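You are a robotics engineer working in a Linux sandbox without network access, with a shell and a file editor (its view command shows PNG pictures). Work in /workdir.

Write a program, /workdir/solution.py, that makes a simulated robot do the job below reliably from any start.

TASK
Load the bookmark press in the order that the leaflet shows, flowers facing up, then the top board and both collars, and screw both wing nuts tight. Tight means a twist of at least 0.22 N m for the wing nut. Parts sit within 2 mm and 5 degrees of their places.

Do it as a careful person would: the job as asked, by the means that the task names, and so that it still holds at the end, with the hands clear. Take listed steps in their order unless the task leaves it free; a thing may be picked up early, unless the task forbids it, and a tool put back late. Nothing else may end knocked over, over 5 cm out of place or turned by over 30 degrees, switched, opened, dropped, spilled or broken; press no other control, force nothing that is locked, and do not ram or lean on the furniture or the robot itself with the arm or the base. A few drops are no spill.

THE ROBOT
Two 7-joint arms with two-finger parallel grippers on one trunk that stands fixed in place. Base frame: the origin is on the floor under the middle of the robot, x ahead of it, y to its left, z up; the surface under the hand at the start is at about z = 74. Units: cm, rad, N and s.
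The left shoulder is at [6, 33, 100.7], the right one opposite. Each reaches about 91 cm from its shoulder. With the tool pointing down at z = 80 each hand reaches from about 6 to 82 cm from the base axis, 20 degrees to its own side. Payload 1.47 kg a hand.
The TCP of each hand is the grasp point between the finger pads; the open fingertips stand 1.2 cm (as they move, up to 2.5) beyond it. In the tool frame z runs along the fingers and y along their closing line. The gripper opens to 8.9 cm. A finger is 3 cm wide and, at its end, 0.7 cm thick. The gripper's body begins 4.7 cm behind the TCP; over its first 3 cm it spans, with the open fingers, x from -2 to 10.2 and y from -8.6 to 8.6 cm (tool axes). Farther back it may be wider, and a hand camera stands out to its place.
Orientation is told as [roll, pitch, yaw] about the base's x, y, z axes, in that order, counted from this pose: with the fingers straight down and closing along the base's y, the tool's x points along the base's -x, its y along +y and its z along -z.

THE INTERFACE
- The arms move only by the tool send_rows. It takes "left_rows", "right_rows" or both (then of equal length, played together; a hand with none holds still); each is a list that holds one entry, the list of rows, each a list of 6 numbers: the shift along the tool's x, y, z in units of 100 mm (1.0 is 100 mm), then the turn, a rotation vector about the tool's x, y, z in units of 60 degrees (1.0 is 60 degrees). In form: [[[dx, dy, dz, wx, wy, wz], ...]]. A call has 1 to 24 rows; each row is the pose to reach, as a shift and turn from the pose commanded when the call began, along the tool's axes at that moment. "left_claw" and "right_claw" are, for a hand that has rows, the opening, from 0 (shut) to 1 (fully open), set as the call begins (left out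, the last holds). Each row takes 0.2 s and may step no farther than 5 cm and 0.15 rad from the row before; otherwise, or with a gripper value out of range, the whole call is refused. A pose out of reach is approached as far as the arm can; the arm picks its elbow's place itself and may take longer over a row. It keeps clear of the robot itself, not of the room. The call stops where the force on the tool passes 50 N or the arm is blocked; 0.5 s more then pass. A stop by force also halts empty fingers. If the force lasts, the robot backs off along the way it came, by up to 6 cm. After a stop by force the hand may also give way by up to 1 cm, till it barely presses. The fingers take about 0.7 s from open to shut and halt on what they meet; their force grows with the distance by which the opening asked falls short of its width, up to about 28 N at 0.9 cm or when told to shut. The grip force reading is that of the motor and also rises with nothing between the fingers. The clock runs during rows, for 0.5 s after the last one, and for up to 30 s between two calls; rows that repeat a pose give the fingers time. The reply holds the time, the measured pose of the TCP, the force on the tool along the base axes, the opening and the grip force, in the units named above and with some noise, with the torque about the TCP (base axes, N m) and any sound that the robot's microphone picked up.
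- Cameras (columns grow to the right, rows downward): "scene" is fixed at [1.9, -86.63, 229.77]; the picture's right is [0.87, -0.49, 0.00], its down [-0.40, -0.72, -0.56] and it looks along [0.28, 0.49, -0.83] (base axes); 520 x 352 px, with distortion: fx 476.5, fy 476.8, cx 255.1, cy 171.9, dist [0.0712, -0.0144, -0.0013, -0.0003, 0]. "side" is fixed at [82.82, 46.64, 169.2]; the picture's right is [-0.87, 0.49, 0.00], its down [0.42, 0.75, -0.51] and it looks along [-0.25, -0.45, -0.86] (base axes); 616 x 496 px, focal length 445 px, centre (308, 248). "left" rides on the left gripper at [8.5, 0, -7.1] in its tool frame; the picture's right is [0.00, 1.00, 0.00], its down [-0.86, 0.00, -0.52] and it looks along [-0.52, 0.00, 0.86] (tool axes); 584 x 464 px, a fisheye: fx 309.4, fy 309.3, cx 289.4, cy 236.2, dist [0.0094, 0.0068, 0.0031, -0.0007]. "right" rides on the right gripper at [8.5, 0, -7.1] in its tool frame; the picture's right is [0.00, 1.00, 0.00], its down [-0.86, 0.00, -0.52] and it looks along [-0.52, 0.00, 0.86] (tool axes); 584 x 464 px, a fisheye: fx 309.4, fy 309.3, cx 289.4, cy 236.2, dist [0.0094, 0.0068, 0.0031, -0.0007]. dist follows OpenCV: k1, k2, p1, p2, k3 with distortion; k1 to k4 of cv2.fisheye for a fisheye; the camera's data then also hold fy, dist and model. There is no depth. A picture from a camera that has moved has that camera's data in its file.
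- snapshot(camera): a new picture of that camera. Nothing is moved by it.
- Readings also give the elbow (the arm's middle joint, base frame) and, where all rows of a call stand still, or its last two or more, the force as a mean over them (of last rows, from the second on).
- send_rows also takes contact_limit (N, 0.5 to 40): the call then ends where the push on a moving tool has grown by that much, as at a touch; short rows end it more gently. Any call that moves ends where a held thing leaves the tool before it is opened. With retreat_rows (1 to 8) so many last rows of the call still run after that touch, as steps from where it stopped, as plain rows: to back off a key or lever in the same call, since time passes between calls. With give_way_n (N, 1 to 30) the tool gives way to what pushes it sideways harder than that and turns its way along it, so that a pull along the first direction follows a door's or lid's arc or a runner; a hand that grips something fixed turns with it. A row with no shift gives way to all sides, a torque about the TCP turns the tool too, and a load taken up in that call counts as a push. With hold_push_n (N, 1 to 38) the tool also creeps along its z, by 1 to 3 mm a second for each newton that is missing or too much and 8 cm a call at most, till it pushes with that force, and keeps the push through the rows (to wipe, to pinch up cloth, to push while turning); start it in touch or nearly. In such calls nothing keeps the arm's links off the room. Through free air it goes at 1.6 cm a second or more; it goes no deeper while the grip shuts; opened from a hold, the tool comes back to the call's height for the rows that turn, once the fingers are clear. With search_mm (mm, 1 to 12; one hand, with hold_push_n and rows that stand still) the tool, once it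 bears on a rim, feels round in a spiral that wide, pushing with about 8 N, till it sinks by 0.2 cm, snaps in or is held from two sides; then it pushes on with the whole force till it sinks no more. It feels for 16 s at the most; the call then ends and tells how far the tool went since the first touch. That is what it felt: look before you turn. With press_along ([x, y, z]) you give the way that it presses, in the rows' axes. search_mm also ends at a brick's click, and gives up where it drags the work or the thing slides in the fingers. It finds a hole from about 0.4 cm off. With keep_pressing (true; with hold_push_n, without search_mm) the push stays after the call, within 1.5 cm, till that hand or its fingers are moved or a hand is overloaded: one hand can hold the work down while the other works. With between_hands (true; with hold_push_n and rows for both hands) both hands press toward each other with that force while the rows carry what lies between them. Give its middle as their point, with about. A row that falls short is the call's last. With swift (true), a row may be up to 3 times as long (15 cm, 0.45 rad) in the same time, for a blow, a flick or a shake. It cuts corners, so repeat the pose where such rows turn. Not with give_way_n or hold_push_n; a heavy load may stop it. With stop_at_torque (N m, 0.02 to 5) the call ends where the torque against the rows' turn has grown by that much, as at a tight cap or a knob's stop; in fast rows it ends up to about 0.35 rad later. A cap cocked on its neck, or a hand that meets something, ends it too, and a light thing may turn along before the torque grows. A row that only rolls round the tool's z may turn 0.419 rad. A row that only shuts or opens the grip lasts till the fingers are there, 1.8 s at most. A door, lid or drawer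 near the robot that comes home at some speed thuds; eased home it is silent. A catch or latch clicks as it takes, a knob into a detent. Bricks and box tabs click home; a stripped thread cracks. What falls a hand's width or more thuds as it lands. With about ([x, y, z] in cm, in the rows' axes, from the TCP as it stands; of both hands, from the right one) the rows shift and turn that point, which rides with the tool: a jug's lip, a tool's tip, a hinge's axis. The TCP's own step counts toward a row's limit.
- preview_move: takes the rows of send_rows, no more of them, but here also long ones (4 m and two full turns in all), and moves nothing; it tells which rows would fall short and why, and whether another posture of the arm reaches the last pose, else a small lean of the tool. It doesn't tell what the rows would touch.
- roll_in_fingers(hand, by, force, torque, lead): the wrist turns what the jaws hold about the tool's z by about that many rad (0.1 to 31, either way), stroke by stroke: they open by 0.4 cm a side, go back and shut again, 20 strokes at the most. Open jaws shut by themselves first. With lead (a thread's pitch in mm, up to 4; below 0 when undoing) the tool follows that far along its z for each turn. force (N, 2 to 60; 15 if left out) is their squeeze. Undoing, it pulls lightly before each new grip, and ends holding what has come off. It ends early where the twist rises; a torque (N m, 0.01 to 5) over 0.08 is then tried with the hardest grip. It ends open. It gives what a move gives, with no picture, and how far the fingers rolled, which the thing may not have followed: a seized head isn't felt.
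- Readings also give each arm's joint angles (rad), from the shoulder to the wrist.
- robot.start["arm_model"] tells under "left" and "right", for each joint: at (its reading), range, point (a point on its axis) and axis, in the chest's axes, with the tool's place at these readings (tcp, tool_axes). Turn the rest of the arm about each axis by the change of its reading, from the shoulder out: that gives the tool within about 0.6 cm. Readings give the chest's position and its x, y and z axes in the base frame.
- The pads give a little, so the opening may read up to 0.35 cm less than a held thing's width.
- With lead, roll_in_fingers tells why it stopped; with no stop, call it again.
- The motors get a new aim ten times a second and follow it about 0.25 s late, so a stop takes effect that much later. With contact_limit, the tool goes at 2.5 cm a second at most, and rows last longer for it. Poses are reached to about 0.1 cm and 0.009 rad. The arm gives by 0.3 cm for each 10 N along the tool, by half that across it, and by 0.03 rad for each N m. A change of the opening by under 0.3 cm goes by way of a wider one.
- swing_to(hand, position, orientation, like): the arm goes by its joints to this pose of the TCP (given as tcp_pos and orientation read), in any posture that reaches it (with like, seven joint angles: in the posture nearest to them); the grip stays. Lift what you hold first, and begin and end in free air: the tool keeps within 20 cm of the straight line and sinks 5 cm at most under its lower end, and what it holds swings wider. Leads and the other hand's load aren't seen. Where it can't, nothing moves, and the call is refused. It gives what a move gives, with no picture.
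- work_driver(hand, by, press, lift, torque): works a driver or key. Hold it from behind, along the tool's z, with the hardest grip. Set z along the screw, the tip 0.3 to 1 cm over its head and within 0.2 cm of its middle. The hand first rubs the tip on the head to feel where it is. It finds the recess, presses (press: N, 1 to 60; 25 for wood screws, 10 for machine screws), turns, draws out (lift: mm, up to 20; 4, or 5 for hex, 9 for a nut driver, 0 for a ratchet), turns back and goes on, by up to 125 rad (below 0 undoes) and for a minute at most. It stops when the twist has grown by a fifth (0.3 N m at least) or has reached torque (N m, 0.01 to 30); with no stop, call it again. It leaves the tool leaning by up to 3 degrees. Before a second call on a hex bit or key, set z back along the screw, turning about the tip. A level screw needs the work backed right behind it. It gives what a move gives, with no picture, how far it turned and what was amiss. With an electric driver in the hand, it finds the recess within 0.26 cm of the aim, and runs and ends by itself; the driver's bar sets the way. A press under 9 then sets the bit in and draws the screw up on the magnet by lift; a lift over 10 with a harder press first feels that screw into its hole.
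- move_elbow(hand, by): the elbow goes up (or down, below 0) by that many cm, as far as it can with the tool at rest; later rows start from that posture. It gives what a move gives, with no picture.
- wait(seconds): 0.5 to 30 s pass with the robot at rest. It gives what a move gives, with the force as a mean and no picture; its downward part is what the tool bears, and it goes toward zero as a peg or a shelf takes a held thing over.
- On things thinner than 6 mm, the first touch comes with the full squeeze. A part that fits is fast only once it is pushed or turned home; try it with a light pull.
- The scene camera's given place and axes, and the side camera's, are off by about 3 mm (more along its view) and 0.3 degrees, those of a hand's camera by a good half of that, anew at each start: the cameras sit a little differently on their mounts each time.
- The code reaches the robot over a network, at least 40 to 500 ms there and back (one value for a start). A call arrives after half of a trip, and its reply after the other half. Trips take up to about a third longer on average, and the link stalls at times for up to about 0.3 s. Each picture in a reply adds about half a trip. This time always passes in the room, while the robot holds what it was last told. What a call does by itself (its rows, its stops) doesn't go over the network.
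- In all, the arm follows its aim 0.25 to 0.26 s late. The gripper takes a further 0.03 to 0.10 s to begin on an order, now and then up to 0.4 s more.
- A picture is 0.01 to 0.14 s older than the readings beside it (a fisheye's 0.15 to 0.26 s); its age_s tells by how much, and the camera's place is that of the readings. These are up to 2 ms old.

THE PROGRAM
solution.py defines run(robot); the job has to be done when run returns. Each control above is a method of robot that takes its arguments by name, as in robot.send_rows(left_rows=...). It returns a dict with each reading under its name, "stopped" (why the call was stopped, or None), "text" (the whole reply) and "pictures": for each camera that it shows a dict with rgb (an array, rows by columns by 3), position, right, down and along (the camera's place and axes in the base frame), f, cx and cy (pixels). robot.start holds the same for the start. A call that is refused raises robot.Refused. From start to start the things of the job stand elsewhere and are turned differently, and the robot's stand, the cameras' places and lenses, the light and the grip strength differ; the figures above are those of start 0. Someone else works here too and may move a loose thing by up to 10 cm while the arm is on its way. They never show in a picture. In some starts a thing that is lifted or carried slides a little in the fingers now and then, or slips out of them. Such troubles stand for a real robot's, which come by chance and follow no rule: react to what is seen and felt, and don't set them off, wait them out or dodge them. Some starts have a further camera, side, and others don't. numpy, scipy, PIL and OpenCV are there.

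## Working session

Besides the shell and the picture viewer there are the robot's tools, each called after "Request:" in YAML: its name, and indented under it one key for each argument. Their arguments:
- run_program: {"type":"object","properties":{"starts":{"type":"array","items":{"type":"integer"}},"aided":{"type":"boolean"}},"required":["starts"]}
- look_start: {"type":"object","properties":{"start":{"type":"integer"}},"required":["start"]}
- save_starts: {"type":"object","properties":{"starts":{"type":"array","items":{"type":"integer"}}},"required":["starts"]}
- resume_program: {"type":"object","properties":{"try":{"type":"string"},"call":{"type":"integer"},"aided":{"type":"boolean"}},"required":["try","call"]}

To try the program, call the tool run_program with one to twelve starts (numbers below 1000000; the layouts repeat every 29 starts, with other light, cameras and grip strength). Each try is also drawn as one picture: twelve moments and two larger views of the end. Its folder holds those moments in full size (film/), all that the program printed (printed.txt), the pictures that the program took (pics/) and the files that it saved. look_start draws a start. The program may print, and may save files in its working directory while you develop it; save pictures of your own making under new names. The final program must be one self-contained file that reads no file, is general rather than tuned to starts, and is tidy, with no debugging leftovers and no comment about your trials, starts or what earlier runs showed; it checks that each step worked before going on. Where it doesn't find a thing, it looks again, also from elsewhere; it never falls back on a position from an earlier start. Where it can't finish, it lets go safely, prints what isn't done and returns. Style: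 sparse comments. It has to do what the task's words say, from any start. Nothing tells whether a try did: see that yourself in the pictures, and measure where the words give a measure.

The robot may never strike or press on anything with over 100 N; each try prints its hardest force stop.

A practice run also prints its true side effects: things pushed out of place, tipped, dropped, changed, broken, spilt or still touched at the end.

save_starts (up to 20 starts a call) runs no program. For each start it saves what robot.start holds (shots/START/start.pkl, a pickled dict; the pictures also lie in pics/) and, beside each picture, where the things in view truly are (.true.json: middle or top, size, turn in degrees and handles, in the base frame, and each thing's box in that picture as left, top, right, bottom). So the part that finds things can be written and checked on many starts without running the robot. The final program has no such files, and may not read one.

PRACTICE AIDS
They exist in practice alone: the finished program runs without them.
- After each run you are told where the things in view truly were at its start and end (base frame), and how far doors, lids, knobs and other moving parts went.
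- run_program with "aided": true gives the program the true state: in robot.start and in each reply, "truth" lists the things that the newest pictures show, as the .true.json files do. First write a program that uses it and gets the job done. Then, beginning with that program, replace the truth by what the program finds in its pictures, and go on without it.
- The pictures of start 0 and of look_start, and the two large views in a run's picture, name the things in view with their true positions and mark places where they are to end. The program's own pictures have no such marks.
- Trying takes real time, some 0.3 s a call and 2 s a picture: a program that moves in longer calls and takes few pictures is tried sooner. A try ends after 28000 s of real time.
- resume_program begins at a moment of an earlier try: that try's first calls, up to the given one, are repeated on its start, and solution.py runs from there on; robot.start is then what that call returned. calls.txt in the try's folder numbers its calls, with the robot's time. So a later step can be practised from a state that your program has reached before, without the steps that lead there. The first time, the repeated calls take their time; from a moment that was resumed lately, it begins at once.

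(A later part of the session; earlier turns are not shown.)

Request:
run_program:
  starts: [412,413,414,415,416,417,418,419,420,421,422,423]
  aided: true

```text
start 412: the program ran to its end; ended at 2060 s after 901 calls; force stops 0; side effects: none; picture: runs/024_start412/film.png
truly, at the start (base frame, cm): press base middle [37.9, 9.0, 77.6], turned 33.0 degrees; felt pad middle [55.6, 37.1, 75.4], turned -72.0 degrees; pink blotter middle [54.5, -24.8, 75.3], turned -76.0 degrees; corrugated card middle [40.0, 31.9, 75.4], turned -72.0 degrees; white blotter middle [47.8, 34.5, 75.3], turned -72.0 degrees; corrugated card middle [62.5, -22.8, 75.4], turned -76.0 degrees; blue blotter middle [46.6, -26.8, 75.3], turned -76.0 degrees; felt pad middle [70.4, -20.9, 75.4], turned -76.0 degrees; top board middle [81.9, 42.8, 74.6], turned -76.0 degrees; brass collar middle [66.0, 19.6, 74.5], turned -19.0 degrees; brass collar middle [69.9, 2.9, 74.5], turned 56.0 degrees; wing nut middle [66.0, 7.9, 75.0], turned 40.0 degrees; wing nut middle [71.6, -3.5, 75.0], turned 148.0 degrees; layer rest middle [58.5, -23.8, 74.6], turned -76.0 degrees; layer rest middle [51.7, 35.8, 74.6], turned -72.0 degrees
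truly, at the end (base frame, cm): press base middle [37.7, 9.5, 77.6], turned 35.0 degrees; felt pad middle [37.7, 9.5, 78.0], turned 35.0 degrees; pink blotter middle [37.7, 9.5, 76.2], turned 35.0 degrees; corrugated card middle [37.8, 9.7, 77.2], turned 35.0 degrees; white blotter middle [37.6, 9.5, 76.9], turned 35.0 degrees; corrugated card middle [37.6, 9.5, 76.6], turned 36.0 degrees; blue blotter middle [37.7, 9.6, 77.6], turned 35.0 degrees; felt pad middle [37.8, 9.5, 75.8], turned 35.0 degrees; top board middle [37.6, 9.5, 78.8], turned 35.0 degrees; brass collar middle [30.5, 4.4, 79.9], turned -54.0 degrees; brass collar middle [44.8, 14.6, 79.9], turned 101.0 degrees; wing nut middle [37.8, -13.5, 74.6], turned -13.0 degrees; wing nut middle [71.6, -3.5, 75.0], turned 148.0 degrees; layer rest middle [51.7, 35.8, 74.6], turned -72.0 degrees
Not done: nut, nut (the nut would not go on)

start 413: the program ran to its end; ended at 2351 s after 955 calls; force stops 0; side effects: none; picture: runs/024_start413/film.png
truly, at the start (base frame, cm): press base middle [57.7, 8.8, 77.6], turned 155.0 degrees; felt pad middle [69.5, 36.2, 75.4], turned -96.0 degrees; pink blotter middle [58.6, -18.6, 75.3], turned -113.0 degrees; corrugated card middle [53.2, 37.9, 75.4], turned -96.0 degrees; white blotter middle [61.3, 37.0, 75.3], turned -96.0 degrees; corrugated card middle [66.2, -21.8, 75.4], turned -113.0 degrees; blue blotter middle [51.0, -15.5, 75.3], turned -113.0 degrees; felt pad middle [73.8, -24.9, 75.4], turned -113.0 degrees; top board middle [83.4, 25.9, 75.3], turned 92.0 degrees; brass collar middle [60.1, 21.8, 74.5], turned 66.0 degrees; brass collar middle [81.0, 3.3, 74.5], turned -56.0 degrees; wing nut middle [53.0, 21.6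, 75.0], turned 148.0 degrees; wing nut middle [74.7, 13.5, 75.0], turned -11.0 degrees; layer rest middle [62.4, -20.2, 74.6], turned -113.0 degrees
truly, at the end (base frame, cm): press base middle [56.9, 9.0, 77.6], turned 155.0 degrees; felt pad middle [56.8, 8.9, 78.0], turned 155.0 degrees; pink blotter middle [57.0, 9.0, 76.2], turned 155.0 degrees; corrugated card middle [56.9, 8.9, 76.6], turned 155.0 degrees; white blotter middle [56.9, 8.8, 76.9], turned 155.0 degrees; corrugated card middle [57.0, 9.0, 77.3], turned 155.0 degrees; blue blotter middle [57.1, 9.0, 77.6], turned 155.0 degrees; felt pad middle [56.8, 8.9, 75.8], turned -25.0 degrees; top board middle [56.8, 8.9, 78.9], turned -25.0 degrees; brass collar middle [49.0, 12.7, 80.0], turned 44.0 degrees; brass collar middle [65.0, 5.2, 80.0], turned -53.0 degrees; wing nut middle [53.9, 17.8, 74.6], turned -177.0 degrees; wing nut middle [49.0, 12.7, 81.5], turned 175.0 degrees
Not done: nut (the nut would not go on)

start 414: the program ran to its end; ended at 2493 s after 1103 calls; force stops 0; side effects: none; picture: runs/024_start414/film.png
truly, at the start (base frame, cm): press base middle [35.6, -5.5, 77.6], turned 178.0 degrees; felt pad middle [63.9, 21.7, 75.4], turned -95.0 degrees; pink blotter middle [50.4, -37.3, 75.3], turned -86.0 degrees; corrugated card middle [47.5, 23.0, 75.4], turned -95.0 degrees; white blotter middle [55.7, 22.3, 75.3], turned -95.0 degrees; corrugated card middle [58.6, -36.8, 75.4], turned -86.0 degrees; blue blotter middle [42.3, -37.8, 75.3], turned -86.0 degrees; felt pad middle [66.8, -36.3, 75.4], turned -86.0 degrees; top board middle [72.1, 21.0, 75.8], turned -95.0 degrees; brass collar middle [60.5, -9.3, 74.5], turned -161.0 degrees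; brass collar middle [50.1, -14.5, 74.5], turned -33.0 degrees; wing nut middle [68.4, -1.3, 75.0], turned 23.0 degrees; wing nut middle [54.9, -1.3, 75.0], turned 141.0 degrees; layer rest middle [59.8, 22.0, 74.6], turned -95.0 degrees; layer rest middle [54.5, -37.0, 74.6], turned -86.0 degrees
truly, at the end (base frame, cm): press base middle [34.6, -6.4, 77.6], turned 174.0 degrees; felt pad middle [34.5, -6.3, 78.0], turned -6.0 degrees; pink blotter middle [34.6, -6.4, 76.2], turned -6.0 degrees; corrugated card middle [34.6, -6.4, 77.3], turned 174.0 degrees; white blotter middle [34.6, -6.3, 76.9], turned -6.0 degrees; corrugated card middle [34.7, -6.3, 76.6], turned -6.0 degrees; blue blotter middle [34.5, -6.4, 77.6], turned -6.0 degrees; felt pad middle [34.6, -6.4, 75.8], turned -6.0 degrees; top board middle [34.6, -6.4, 78.9], turned -6.0 degrees; brass collar middle [25.8, -5.5, 80.0], turned -179.0 degrees; brass collar middle [43.3, -7.3, 80.0], turned -36.0 degrees; wing nut middle [43.3, -7.3, 81.5], turned 142.0 degrees; wing nut middle [25.8, -5.4, 81.5], turned 62.0 degrees; layer rest middle [54.5, -37.0, 74.6], turned -86.0 degrees

start 415: the program ran to its end; ended at 669 s after 278 calls; force stops 0; side effects: none; picture: runs/024_start415/film.png
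truly, at the start (base frame, cm): press base middle [62.6, 9.0, 77.6], turned 116.0 degrees; felt pad middle [56.8, 36.3, 75.4], turned -92.0 degrees; pink blotter middle [56.8, -25.8, 75.3], turned -81.0 degrees; corrugated card middle [40.4, 36.9, 75.4], turned -92.0 degrees; white blotter middle [48.6, 36.6, 75.3], turned -92.0 degrees; corrugated card middle [64.9, -24.5, 75.4], turned -81.0 degrees; blue blotter middle [48.7, -27.1, 75.3], turned -81.0 degrees; felt pad middle [73.0, -23.2, 75.4], turned -81.0 degrees; top board middle [76.1, 44.4, 74.6], turned 72.0 degrees; brass collar middle [47.6, 17.1, 74.5], turned -13.0 degrees; brass collar middle [45.9, -7.9, 74.5], turned 139.0 degrees; wing nut middle [73.8, -1.5, 75.0], turned -108.0 degrees; wing nut middle [83.6, -21.8, 75.0], turned -96.0 degrees; layer rest middle [60.9, -25.1, 74.6], turned -81.0 degrees; layer rest middle [52.7, 36.4, 74.6], turned -92.0 degrees
truly, at the end (base frame, cm): press base middle [62.4, 8.9, 77.6], turned 117.0 degrees; felt pad middle [69.4, 6.6, 76.6], turned 128.0 degrees; pink blotter middle [62.4, 9.0, 76.2], turned 117.0 degrees; corrugated card middle [62.3, 8.9, 76.6], turned 117.0 degrees; white blotter middle [62.3, 9.0, 76.9], turned 117.0 degrees; corrugated card middle [62.4, 8.7, 77.3], turned 117.0 degrees; blue blotter middle [62.4, 8.7, 77.6], turned 117.0 degrees; felt pad middle [62.3, 8.9, 75.8], turned 117.0 degrees; top board middle [76.1, 44.4, 74.6], turned 72.0 degrees; brass collar middle [47.6, 17.1, 74.5], turned -13.0 degrees; brass collar middle [45.9, -7.9, 74.5], turned 139.0 degrees; wing nut middle [73.7, -2.3, 75.0], turned -146.0 degrees; wing nut middle [83.6, -21.8, 75.0], turned -96.0 degrees; layer rest middle [52.7, 36.4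, 74.6], turned -92.0 degrees
Not done: felt, board, collar, collar, nut, nut (no felt is to be seen)

start 416: the program ran to its end; ended at 1534 s after 635 calls; force stops 0; side effects: none; picture: runs/024_start416/film.png
truly, at the start (base frame, cm): press base middle [55.2, 10.4, 77.6], turned -173.0 degrees; felt pad middle [60.4, 33.4, 75.4], turned -90.0 degrees; pink blotter middle [50.7, -24.0, 75.3], turned -85.0 degrees; corrugated card middle [44.0, 33.4, 75.4], turned -90.0 degrees; white blotter middle [52.2, 33.4, 75.3], turned -90.0 degrees; corrugated card middle [58.8, -23.3, 75.4], turned -85.0 degrees; blue blotter middle [42.5, -24.8, 75.3], turned -85.0 degrees; felt pad middle [67.0, -22.5, 75.4], turned -85.0 degrees; top board middle [79.7, 39.4, 74.6], turned 133.0 degrees; brass collar middle [43.7, -5.6, 74.5], turned 5.0 degrees; brass collar middle [34.8, 6.1, 74.5], turned 121.0 degrees; wing nut middle [52.4, 18.7, 75.0], turned -4.0 degrees; wing nut middle [59.4, -7.3, 75.0], turned 176.0 degrees; layer rest middle [54.8, -23.6, 74.6], turned -85.0 degrees; layer rest middle [56.3, 33.4, 74.6], turned -90.0 degrees
truly, at the end (base frame, cm): press base middle [55.2, 8.4, 77.6], turned -176.0 degrees; felt pad middle [55.2, 8.4, 75.8], turned -176.0 degrees; pink blotter middle [55.2, 8.4, 76.2], turned -176.0 degrees; corrugated card middle [55.2, 8.4, 77.3], turned 4.0 degrees; white blotter middle [55.4, 8.4, 76.9], turned -177.0 degrees; corrugated card middle [55.2, 8.4, 76.6], turned -176.0 degrees; blue blotter middle [55.3, 8.3, 77.6], turned -176.0 degrees; felt pad middle [55.2, 8.3, 78.0], turned -176.0 degrees; top board middle [55.3, 8.3, 78.9], turned -176.0 degrees; brass collar middle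 [46.5, 7.8, 80.0], turned 21.0 degrees; brass collar middle [64.0, 9.0, 80.0], turned 140.0 degrees; wing nut middle [46.4, 7.8, 81.5], turned 4.0 degrees; wing nut middle [57.0, 4.7, 75.1], turned 15.0 degrees; layer rest middle [56.3, 33.4, 74.6], turned -90.0 degrees; layer rest middle [54.8, -23.6, 74.6], turned -85.0 degrees
Not done: nut (the nut lies where no grip gets it)

start 417: the program ran to its end; ended at 927 s after 339 calls; force stops 0; side effects: none; picture: runs/024_start417/film.png
truly, at the start (base frame, cm): press base middle [48.3, -18.9, 77.6], turned -8.0 degrees; felt pad middle [72.2, 21.9, 75.4], turned -89.0 degrees; pink blotter middle [58.5, -39.5, 75.3], turned -75.0 degrees; corrugated card middle [55.8, 21.6, 75.4], turned -89.0 degrees; white blotter middle [64.0, 21.7, 75.3], turned -89.0 degrees; corrugated card middle [66.4, -37.4, 75.4], turned -75.0 degrees; blue blotter middle [50.6, -41.5, 75.3], turned -75.0 degrees; felt pad middle [74.4, -35.3, 75.4], turned -75.0 degrees; top board middle [82.1, 30.2, 75.6], turned -94.0 degrees; brass collar middle [53.1, 7.8, 74.5], turned -74.0 degrees; brass collar middle [64.0, -12.8, 74.5], turned 33.0 degrees; wing nut middle [62.6, -7.5, 75.0], turned 121.0 degrees; wing nut middle [75.1, -5.8, 75.0], turned -163.0 degrees; layer rest middle [68.1, 21.8, 74.6], turned -89.0 degrees; layer rest middle [62.5, -38.4, 74.6], turned -75.0 degrees
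truly, at the end (base frame, cm): press base middle [48.4, -18.9, 77.6], turned -8.0 degrees; felt pad middle [48.5, -19.1, 78.0], turned -8.0 degrees; pink blotter middle [48.5, -18.9, 76.2], turned -8.0 degrees; corrugated card middle [48.4, -18.8, 77.3], turned -8.0 degrees; white blotter middle [48.4, -18.9, 76.9], turned -8.0 degrees; corrugated card middle [48.4, -19.0, 76.6], turned -8.0 degrees; blue blotter middle [48.4, -18.9, 77.6], turned -8.0 degrees; felt pad middle [48.2, -19.1, 75.8], turned -8.0 degrees; top board middle [45.1, -12.4, 76.6], turned -10.0 degrees; brass collar middle [53.1, 7.8, 74.5], turned -74.0 degrees; brass collar middle [65.0, -21.3, 74.5], turned 49.0 degrees; wing nut middle [62.6, -7.5, 75.0], turned 121.0 degrees; wing nut middle [75.1, -5.8, 75.0], turned -163.0 degrees
Not done: board, collar, collar, nut, nut (no board is to be seen)

start 418: the program ran to its end; ended at 2651 s after 1163 calls; force stops 0; side effects: none; picture: runs/024_start418/film.png
truly, at the start (base frame, cm): press base middle [53.4, -1.4, 77.6], turned 96.0 degrees; felt pad middle [60.1, 26.4, 75.4], turned -102.0 degrees; pink blotter middle [50.9, -32.4, 75.3], turned -110.0 degrees; corrugated card middle [44.1, 30.0, 75.4], turned -102.0 degrees; white blotter middle [52.1, 28.2, 75.3], turned -102.0 degrees; corrugated card middle [58.6, -35.2, 75.4], turned -110.0 degrees; blue blotter middle [43.2, -29.6, 75.3], turned -110.0 degrees; felt pad middle [66.3, -38.0, 75.4], turned -110.0 degrees; top board middle [84.5, 31.1, 74.6], turned 124.0 degrees; brass collar middle [84.5, -31.0, 74.5], turned 29.0 degrees; brass collar middle [71.0, -19.0, 74.5], turned 69.0 degrees; wing nut middle [62.9, -3.4, 75.0], turned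 -20.0 degrees; wing nut middle [43.9, 1.7, 75.0], turned 135.0 degrees; layer rest middle [54.8, -33.8, 74.6], turned -110.0 degrees; layer rest middle [56.1, 27.3, 74.6], turned -102.0 degrees
truly, at the end (base frame, cm): press base middle [53.3, -0.8, 77.6], turned 93.0 degrees; felt pad middle [53.4, -0.9, 78.0], turned 93.0 degrees; pink blotter middle [53.3, -0.8, 76.2], turned -87.0 degrees; corrugated card middle [53.3, -1.0, 76.6], turned 93.0 degrees; white blotter middle [53.4, -0.8, 76.9], turned -87.0 degrees; corrugated card middle [53.4, -0.8, 77.3], turned 93.0 degrees; blue blotter middle [53.4, -0.8, 77.6], turned -87.0 degrees; felt pad middle [53.3, -0.9, 75.8], turned -87.0 degrees; top board middle [53.4, -0.7, 78.9], turned -87.0 degrees; brass collar middle [52.9, 7.9, 80.0], turned 62.0 degrees; brass collar middle [53.8, -9.7, 80.0], turned 80.0 degrees; wing nut middle [61.7, -10.4, 75.0], turned -106.0 degrees; wing nut middle [53.7, -9.6, 81.5], turned -135.0 degrees; layer rest middle [54.8, -33.8, 74.6], turned -110.0 degrees; layer rest middle [56.1, 27.3, 74.6], turned -102.0 degrees
Not done: nut (the nut would not go on)

start 419: the program ran to its end; ended at 399 s after 162 calls; force stops 0; side effects: none; picture: runs/024_start419/film.png
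truly, at the start (base frame, cm): press base middle [59.6, -2.4, 77.6], turned 25.0 degrees; felt pad middle [71.6, 24.0, 75.4], turned -80.0 degrees; pink blotter middle [57.9, -35.8, 75.3], turned -79.0 degrees; corrugated card middle [55.5, 21.2, 75.4], turned -80.0 degrees; white blotter middle [63.6, 22.6, 75.3], turned -80.0 degrees; corrugated card middle [66.0, -34.2, 75.4], turned -79.0 degrees; blue blotter middle [49.9, -37.3, 75.3], turned -79.0 degrees; felt pad middle [74.0, -32.7, 75.4], turned -79.0 degrees; top board middle [86.8, 31.8, 74.9], turned -97.0 degrees; brass collar middle [57.1, -15.8, 74.5], turned 166.0 degrees; brass collar middle [85.3, -7.5, 74.5], turned -33.0 degrees; wing nut middle [77.0, 8.0, 75.0], turned 160.0 degrees; wing nut middle [74.9, -12.8, 75.0], turned 157.0 degrees; layer rest middle [67.6, 23.3, 74.6], turned -80.0 degrees; layer rest middle [62.0, -35.0, 74.6], turned -79.0 degrees
truly, at the end (base frame, cm): press base middle [59.6, -2.3, 77.6], turned 25.0 degrees; felt pad middle [71.6, 24.0, 75.4], turned -80.0 degrees; pink blotter middle [59.5, -2.2, 76.2], turned 25.0 degrees; corrugated card middle [59.7, -2.1, 77.3], turned 25.0 degrees; white blotter middle [59.6, -2.2, 76.9], turned 25.0 degrees; corrugated card middle [59.6, -2.3, 76.6], turned 25.0 degrees; blue blotter middle [61.6, -4.7, 76.5], turned 25.0 degrees; felt pad middle [59.6, -2.2, 75.8], turned 25.0 degrees; top board middle [86.8, 31.8, 74.9], turned -97.0 degrees; brass collar middle [57.1, -15.8, 74.5], turned 166.0 degrees; brass collar middle [85.3, -7.5, 74.5], turned -33.0 degrees; wing nut middle [77.0, 8.0, 75.0], turned 160.0 degrees; wing nut middle [74.9, -12.8, 75.0], turned 157.0 degrees
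Not done: blue, felt, board, collar, collar, nut, nut (the blue lies where no grip gets it)

start 420: the program ran to its end; ended at 343 s after 154 calls; force stops 0; side effects: none; picture: runs/024_start420/film.png
truly, at the start (base frame, cm): press base middle [46.8, -13.2, 77.6], turned 9.0 degrees; felt pad middle [65.0, 22.9, 75.4], turned -86.0 degrees; pink blotter middle [55.6, -30.4, 75.3], turned -93.0 degrees; corrugated card middle [48.7, 21.7, 75.4], turned -86.0 degrees; white blotter middle [56.8, 22.3, 75.3], turned -86.0 degrees; corrugated card middle [63.8, -30.9, 75.4], turned -93.0 degrees; blue blotter middle [47.4, -30.0, 75.3], turned -93.0 degrees; felt pad middle [72.0, -31.3, 75.4], turned -93.0 degrees; top board middle [86.5, 26.4, 74.9], turned 177.0 degrees; brass collar middle [57.3, 8.8, 74.5], turned 47.0 degrees; brass collar middle [58.8, -5.6, 74.5], turned -87.0 degrees; wing nut middle [70.3, 0.9, 75.0], turned 31.0 degrees; wing nut middle [41.9, 0.7, 75.0], turned 69.0 degrees; layer rest middle [60.9, 22.6, 74.6], turned -86.0 degrees; layer rest middle [59.7, -30.7, 74.6], turned -93.0 degrees
truly, at the end (base frame, cm): press base middle [46.8, -13.3, 77.6], turned 9.0 degrees; felt pad middle [65.0, 22.9, 75.4], turned -86.0 degrees; pink blotter middle [46.8, -13.2, 76.2], turned -171.0 degrees; corrugated card middle [43.5, -17.3, 76.3], turned 9.0 degrees; white blotter middle [46.8, -13.4, 76.9], turned 9.0 degrees; corrugated card middle [46.8, -13.3, 76.6], turned -171.0 degrees; blue blotter middle [47.4, -30.0, 75.3], turned -93.0 degrees; felt pad middle [46.8, -13.3, 75.8], turned -171.0 degrees; top board middle [86.5, 26.4, 74.9], turned 177.0 degrees; brass collar middle [57.3,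 8.8, 74.5], turned 47.0 degrees; brass collar middle [58.8, -5.6, 74.5], turned -87.0 degrees; wing nut middle [70.3, 0.9, 75.0], turned 31.0 degrees; wing nut middle [41.9, 0.7, 75.0], turned 69.0 degrees
Not done: card, blue, felt, board, collar, collar, nut, nut (no card is to be seen)

start 421: the program ran to its end; ended at 560 s after 225 calls; force stops 0; side effects: none; picture: runs/024_start421/film.png
truly, at the start (base frame, cm): press base middle [38.3, -4.0, 77.6], turned -177.0 degrees; felt pad middle [61.3, 23.3, 75.4], turned -105.0 degrees; pink blotter middle [52.2, -33.9, 75.3], turned -91.0 degrees; corrugated card middle [45.4, 27.5, 75.4], turned -105.0 degrees; white blotter middle [53.4, 25.4, 75.3], turned -105.0 degrees; corrugated card middle [60.4, -34.0, 75.4], turned -91.0 degrees; blue blotter middle [44.0, -33.7, 75.3], turned -91.0 degrees; felt pad middle [68.6, -34.2, 75.4], turned -91.0 degrees; top board middle [69.2, 21.2, 75.8], turned -105.0 degrees; brass collar middle [55.8, -2.7, 74.5], turned -76.0 degrees; brass collar middle [70.9, -16.2, 74.5], turned -137.0 degrees; wing nut middle [48.9, 7.2, 75.0], turned 60.0 degrees; wing nut middle [63.0, -8.1, 75.0], turned 124.0 degrees; layer rest middle [57.3, 24.3, 74.6], turned -105.0 degrees; layer rest middle [56.3, -33.9, 74.6], turned -91.0 degrees
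truly, at the end (base frame, cm): press base middle [38.3, -4.0, 77.6], turned -177.0 degrees; felt pad middle [38.5, -4.1, 75.8], turned -177.0 degrees; pink blotter middle [38.3, -4.0, 76.2], turned 3.0 degrees; corrugated card middle [45.4, 27.5, 75.4], turned -105.0 degrees; white blotter middle [38.4, -4.0, 76.9], turned -177.0 degrees; corrugated card middle [38.2, -4.0, 76.6], turned 3.0 degrees; blue blotter middle [44.0, -33.7, 75.3], turned -91.0 degrees; felt pad middle [45.5, 27.5, 75.8], turned -105.0 degrees; top board middle [69.2, 21.2, 75.8], turned -105.0 degrees; brass collar middle [55.8, -2.7, 74.5], turned -76.0 degrees; brass collar middle [70.9, -16.2, 74.5], turned -137.0 degrees; wing nut middle [48.5, 8.0, 75.0], turned 26.0 degrees; wing nut middle [63.0, -8.1, 75.0], turned 124.0 degrees; layer rest middle [56.3, -33.9, 74.6], turned -91.0 degrees
Not done: card, blue, felt, board, collar, collar, nut, nut (no card is to be seen)

start 422: the program ran to its end; ended at 2656 s after 1057 calls; force stops 0; side effects: none; picture: runs/024_start422/film.png
truly, at the start (base frame, cm): press base middle [43.9, 1.4, 77.6], turned -24.0 degrees; felt pad middle [59.5, 22.5, 75.4], turned -102.0 degrees; pink blotter middle [54.6, -26.6, 75.3], turned -82.0 degrees; corrugated card middle [43.5, 25.9, 75.4], turned -102.0 degrees; white blotter middle [51.5, 24.2, 75.3], turned -102.0 degrees; corrugated card middle [62.7, -25.5, 75.4], turned -82.0 degrees; blue blotter middle [46.5, -27.7, 75.3], turned -82.0 degrees; felt pad middle [70.9, -24.4, 75.4], turned -82.0 degrees; top board middle [81.0, 32.4, 74.6], turned 138.0 degrees; brass collar middle [76.3, 14.0, 74.5], turned -36.0 degrees; brass collar middle [66.9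, -5.0, 74.5], turned -143.0 degrees; wing nut middle [50.9, -9.5, 75.0], turned 56.0 degrees; wing nut middle [59.1, -0.2, 75.0], turned 173.0 degrees; layer rest middle [55.5, 23.3, 74.6], turned -102.0 degrees; layer rest middle [58.7, -26.1, 74.6], turned -82.0 degrees
truly, at the end (base frame, cm): press base middle [43.8, 0.9, 77.6], turned -23.0 degrees; felt pad middle [43.7, 0.9, 78.0], turned 157.0 degrees; pink blotter middle [43.7, 0.9, 76.2], turned -23.0 degrees; corrugated card middle [43.9, 0.9, 76.6], turned 157.0 degrees; white blotter middle [43.9, 0.9, 76.9], turned 157.0 degrees; corrugated card middle [43.7, 0.9, 77.3], turned -23.0 degrees; blue blotter middle [43.7, 0.9, 77.6], turned -23.0 degrees; felt pad middle [43.8, 1.0, 75.8], turned -23.0 degrees; top board middle [43.9, 0.9, 78.9], turned 156.0 degrees; brass collar middle [51.9, -2.5, 80.0], turned -59.0 degrees; brass collar middle [35.7, 4.4, 80.0], turned -106.0 degrees; wing nut middle [35.7, 4.4, 81.5], turned 72.0 degrees; wing nut middle [68.7, -7.0, 74.6], turned 33.0 degrees
Not done: nut (the nut would not go on)

start 423: the program ran to its end; ended at 443 s after 179 calls; force stops 0; side effects: none; picture: runs/024_start423/film.png
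truly, at the start (base frame, cm): press base middle [65.8, 6.8, 77.6], turned -43.0 degrees; felt pad middle [57.8, 30.4, 75.4], turned -100.0 degrees; pink blotter middle [57.3, -21.0, 75.3], turned -92.0 degrees; corrugated card middle [41.7, 33.3, 75.4], turned -100.0 degrees; white blotter middle [49.8, 31.8, 75.3], turned -100.0 degrees; corrugated card middle [65.5, -21.2, 75.4], turned -92.0 degrees; blue blotter middle [49.1, -20.7, 75.3], turned -92.0 degrees; felt pad middle [73.7, -21.4, 75.4], turned -92.0 degrees; top board middle [65.9, 28.9, 75.8], turned -100.0 degrees; brass collar middle [34.9, 3.0, 74.5], turned 172.0 degrees; brass collar middle [64.6, -6.2, 74.5], turned -148.0 degrees; wing nut middle [39.8, 14.9, 75.0], turned -168.0 degrees; wing nut middle [50.1, 10.1, 75.0], turned 26.0 degrees; layer rest middle [53.8, 31.1, 74.6], turned -100.0 degrees; layer rest middle [61.4, -21.1, 74.6], turned -92.0 degrees
truly, at the end (base frame, cm): press base middle [62.0, 8.3, 77.6], turned -43.0 degrees; felt pad middle [61.9, 8.1, 75.8], turned 137.0 degrees; pink blotter middle [61.9, 8.1, 76.2], turned 137.0 degrees; corrugated card middle [41.7, 33.3, 75.4], turned -100.0 degrees; white blotter middle [67.9, 9.5, 75.0], turned 137.0 degrees; corrugated card middle [61.9, 8.1, 76.6], turned 137.0 degrees; blue blotter middle [49.1, -20.7, 75.3], turned -92.0 degrees; felt pad middle [73.7, -21.4, 75.4], turned -92.0 degrees; top board middle [65.9, 28.9, 75.8], turned -100.0 degrees; brass collar middle [34.9, 3.0, 74.5], turned 172.0 degrees; brass collar middle [64.6, -6.2, 74.5], turned -148.0 degrees; wing nut middle [39.8, 14.9, 75.0], turned -168.0 degrees; wing nut middle [50.1, 10.1, 75.0], turned 26.0 degrees; layer rest middle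 [53.8, 31.1, 74.6], turned -100.0 degrees
Not done: white, card, blue, felt, board, collar, collar, nut, nut (the white lies where no grip gets it)
```

```bash
cd /workdir; for s in 415 417 419 420 421 423; do echo == $s; grep -a "TRUTH\|INJECT\|LOST\|searched\|shove\|drag\|fetch\|UNREACH\|restage\|handover" runs/024_start$s/log.txt | awk '/INJECT/{f=1} f' | sed 's/array//g; s/np.float64//g' | cut -c1-190 | tail -22; done
```

```text
== 415
[171] fetch card [55.751  4.336 73.983] left True cost 0.760 skew 0.000 [-0.    -0.     2.265]
[179] TRUTH [('ard', [62.4, 9.0, 76.6], 116), ('ard', [55.8, 4.4, 76.7], 113)]
[181] TRUTH [('ard', [62.4, 9.0, 76.6], 116), ('ard', [62.4, 9.0, 82.4], 116)]
[183] TRUTH [('ard', [62.4, 9.0, 76.6], 116), ('ard', [62.6, 9.0, 80.0], 116)]
[187] TRUTH [('ard', [62.4, 9.0, 76.6], 116), ('ard', [62.4, 9.0, 77.3], 116)]
[187] fetch blue [ 48.781 -27.118  75.206] right True cost 0.000 skew 0.000 [-0.    -0.     1.885]
[190] TRUTH [('ter', [48.8, -27.1, 75.3], -81)]
[196] TRUTH [('ter', [48.8, -27.0, 77.8], -81)]
[199] TRUTH [('ter', [62.4, 9.0, 82.3], 116)]
[201] TRUTH [('ter', [62.5, 9.1, 79.9], 116)]
[206] TRUTH [('ter', [62.4, 9.1, 77.6], 116)]
[206] fetch felt [56.832 36.288 75.195] left True cost 0.000 skew 0.000 [0.    0.    1.885]
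[210] TRUTH [('pad', [56.8, 36.3, 75.4], -92), ('pad', [62.4, 9.0, 75.8], 116)]
[216] TRUTH [('pad', [56.9, 36.3, 77.9], -92), ('pad', [62.4, 9.0, 75.8], 116)]
[218] INJECT felt [65.925 10.12  81.9  ] base [-0.521 -3.502  7.9  ] mode 1
[219] LOST felt [65.925 10.12  81.9  ]
[221] TRUTH [('pad', [66.2, 10.3, 76.3], 116), ('pad', [62.4, 9.0, 75.8], 116)]
[225] searched felt [('felt', ([65.913, 10.194, 76.045]), 0.94, 0.96)]
[225] shove felt [65.913 10.194 76.045] 0.940 10.000 1.000 0.350 -2.100 2.350 left [70.352  1.233 74.   ]
[235] LOST felt [70.352  1.233 74.   ]
[237] TRUTH [('pad', [69.4, 6.6, 76.6], 128), ('pad', [62.3, 8.9, 75.8], 117)]
[275] searched felt []
== 417
[229] fetch felt [72.108 21.8   75.188] left True cost 0.000 skew 0.000 [-0.    -0.     1.885]
[233] TRUTH [('pad', [72.2, 21.9, 75.4], -89), ('pad', [48.2, -19.1, 75.8], -8)]
[239] TRUTH [('pad', [72.3, 21.9, 78.0], -89), ('pad', [48.2, -19.1, 75.8], -8)]
[241] TRUTH [('pad', [48.3, -19.0, 82.5], -8), ('pad', [48.2, -19.1, 75.8], -8)]
[243] TRUTH [('pad', [48.5, -19.0, 80.0], -8), ('pad', [48.2, -19.1, 75.8], -8)]
[247] TRUTH [('pad', [48.5, -19.0, 78.0], -8), ('pad', [48.2, -19.1, 75.8], -8)]
[247] fetch board [82.003 30.036 74.998] left False cost 2.100 skew 0.000 [0.03  0.444 2.015]
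[249] TRUTH [('ard', [82.1, 30.2, 75.6], -94)]
[258] TRUTH [('ard', [81.9, 30.2, 78.0], -95)]
[258] restage [72.129 21.786 75.203]
[260] TRUTH [('ard', [72.1, 19.9, 77.8], -89)]
[265] fetch board [72.129 21.786 75.203] left True cost 0.000 skew 0.000 [-0.    -0.     2.435]
[268] TRUTH [('ard', [72.3, 19.8, 75.8], -89)]
[271] LOST board [72.129 21.786 75.203]
[277] searched board [('board', ([72.17 , 19.706, 75.324]), 0.05, 0.98)]
[277] fetch board [72.17  19.706 75.324] left True cost 0.000 skew 0.000 [-0.    -0.     2.435]
[282] fetch board [72.185 19.739 75.357] left True cost 0.000 skew 0.000 [-0.    -0.     2.435]
[293] TRUTH [('ard', [72.2, 19.8, 78.2], -89)]
[294] INJECT board [ 44.99  -14.807  81.9  ] base [ 3.858 -3.735  7.9  ] mode 1
[295] LOST board [ 44.99  -14.807  81.9  ]
[298] TRUTH [('ard', [45.1, -12.4, 76.6], -10)]
[336] searched board []
== 419
[133] INJECT blue [61.18  -5.222 81.9  ] base [ 0.265 -3.226  7.9  ] mode 2
[134] LOST blue [61.18  -5.222 81.9  ]
[136] TRUTH [('ter', [61.2, -5.7, 76.2], 25)]
[140] searched blue [('blue', ([61.152, -5.539, 76.091]), 0.92, 0.88)]
[140] drag blue [61.152 -5.539 76.091] 0.924 6.000 5.000 5.105 0.000 0.350 -0.500 left [68.516 -7.651 74.   ] 0.431
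[152] LOST blue [68.516 -7.651 74.   ]
[155] TRUTH [('ter', [61.6, -4.7, 76.5], 25)]
[159] searched blue [('blue', ([61.533, -4.554, 76.508]), 1.15, 0.97)]
== 420
[108] INJECT card [ 43.431 -17.272  81.9  ] base [-3.914 -3.429  7.9  ] mode 1
[109] LOST card [ 43.431 -17.272  81.9  ]
[112] TRUTH [('ard', [43.5, -17.3, 76.3], 9), ('ard', [46.8, -13.3, 76.6], -171)]
[151] searched card []
== 421
[119] drag pink [44.392  1.886 73.995] 0.001 -6.000 5.000 2.356 0.000 0 0.500 right [34.865  5.099 74.   ] 0.054
[130] LOST pink [34.865  5.099 74.   ]
[134] TRUTH [('ter', [40.1, 4.3, 74.1], 1)]
[138] searched pink [('pink', ([40.074,  4.277, 73.986]), 0.0, 0.99)]
[138] fetch pink [40.074  4.277 73.986] left True cost 0.760 skew 0.000 [0.    0.    2.265]
[146] TRUTH [('ter', [40.1, 4.3, 76.7], 1)]
[148] TRUTH [('ter', [38.3, -3.9, 82.5], 3)]
[150] TRUTH [('ter', [38.3, -4.1, 79.9], 3)]
[154] TRUTH [('ter', [38.3, -4.0, 76.2], 3)]
[154] fetch card [ 60.391 -34.087  75.186] right True cost 0.000 skew 0.000 [-0.    -0.     1.885]
[157] TRUTH [('ard', [45.4, 27.5, 75.4], -105), ('ard', [60.4, -34.0, 75.4], -91)]
[163] TRUTH [('ard', [45.4, 27.5, 75.4], -105), ('ard', [60.5, -34.1, 78.0], -91)]
[165] TRUTH [('ard', [45.4, 27.5, 75.4], -105), ('ard', [38.1, -4.0, 82.3], 3)]
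[167] TRUTH [('ard', [45.4, 27.5, 75.4], -105), ('ard', [38.2, -4.0, 79.9], 3)]
[171] TRUTH [('ard', [45.4, 27.5, 75.4], -105), ('ard', [38.2, -4.0, 76.6], 3)]
[171] fetch white [53.319 25.347 75.204] left True cost 0.000 skew 0.000 [0.    0.    1.885]
[174] TRUTH [('ter', [53.4, 25.4, 75.3], -105)]
[180] TRUTH [('ter', [53.3, 25.4, 77.9], -105)]
[182] TRUTH [('ter', [38.4, -4.0, 82.3], -177)]
[184] TRUTH [('ter', [38.3, -4.0, 79.9], -177)]
[188] TRUTH [('ter', [38.4, -4.0, 76.9], -177)]
[222] searched card []
== 423
[108] INJECT white [67.271  8.519 81.9  ] base [-3.713 -3.522  7.9  ] mode 2
[109] LOST white [67.271  8.519 81.9  ]
[111] TRUTH [('ter', [67.5, 8.7, 75.9], 138)]
[115] searched white [('white', ([67.413,  8.586, 75.8  ]), 0.75, 0.98)]
[115] fetch white [67.413  8.586 75.8  ] left False cost 7.760 skew 0.400 [-4.716  0.391  2.218]
[125] fetch white [67.43   8.614 75.856] left False cost 6.410 skew 0.400 [-0.238  0.381  2.117]
[127] TRUTH [('ter', [67.8, 9.0, 75.6], 137)]
[130] fetch white [67.755  8.927 75.523] left False cost 9.210 skew 0.550 [-6.772  0.354  2.218]
[140] fetch white [67.766  8.968 75.604] left False cost 5.330 skew 0.400 [-0.123  0.142  2.442]
[142] TRUTH [('ter', [67.9, 9.9, 75.2], 138)]
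[145] LOST white [67.766  8.968 75.604]
[151] searched white [('white', ([67.893,  9.855, 75.07 ]), 0.45, 0.99)]
[151] fetch white [67.893  9.855 75.07 ] left False cost 7.680 skew 0.550 [-6.643  0.122  2.442]
[161] fetch white [67.881  9.85  75.065] left False cost 8.130 skew 0.550 [-6.618  0.137  2.522]
[163] TRUTH [('ter', [67.9, 9.8, 75.0], 137)]
[166] fetch white [67.961  9.802 74.951] left False cost 6.960 skew 0.550 [-6.547 -0.029  2.644]
```

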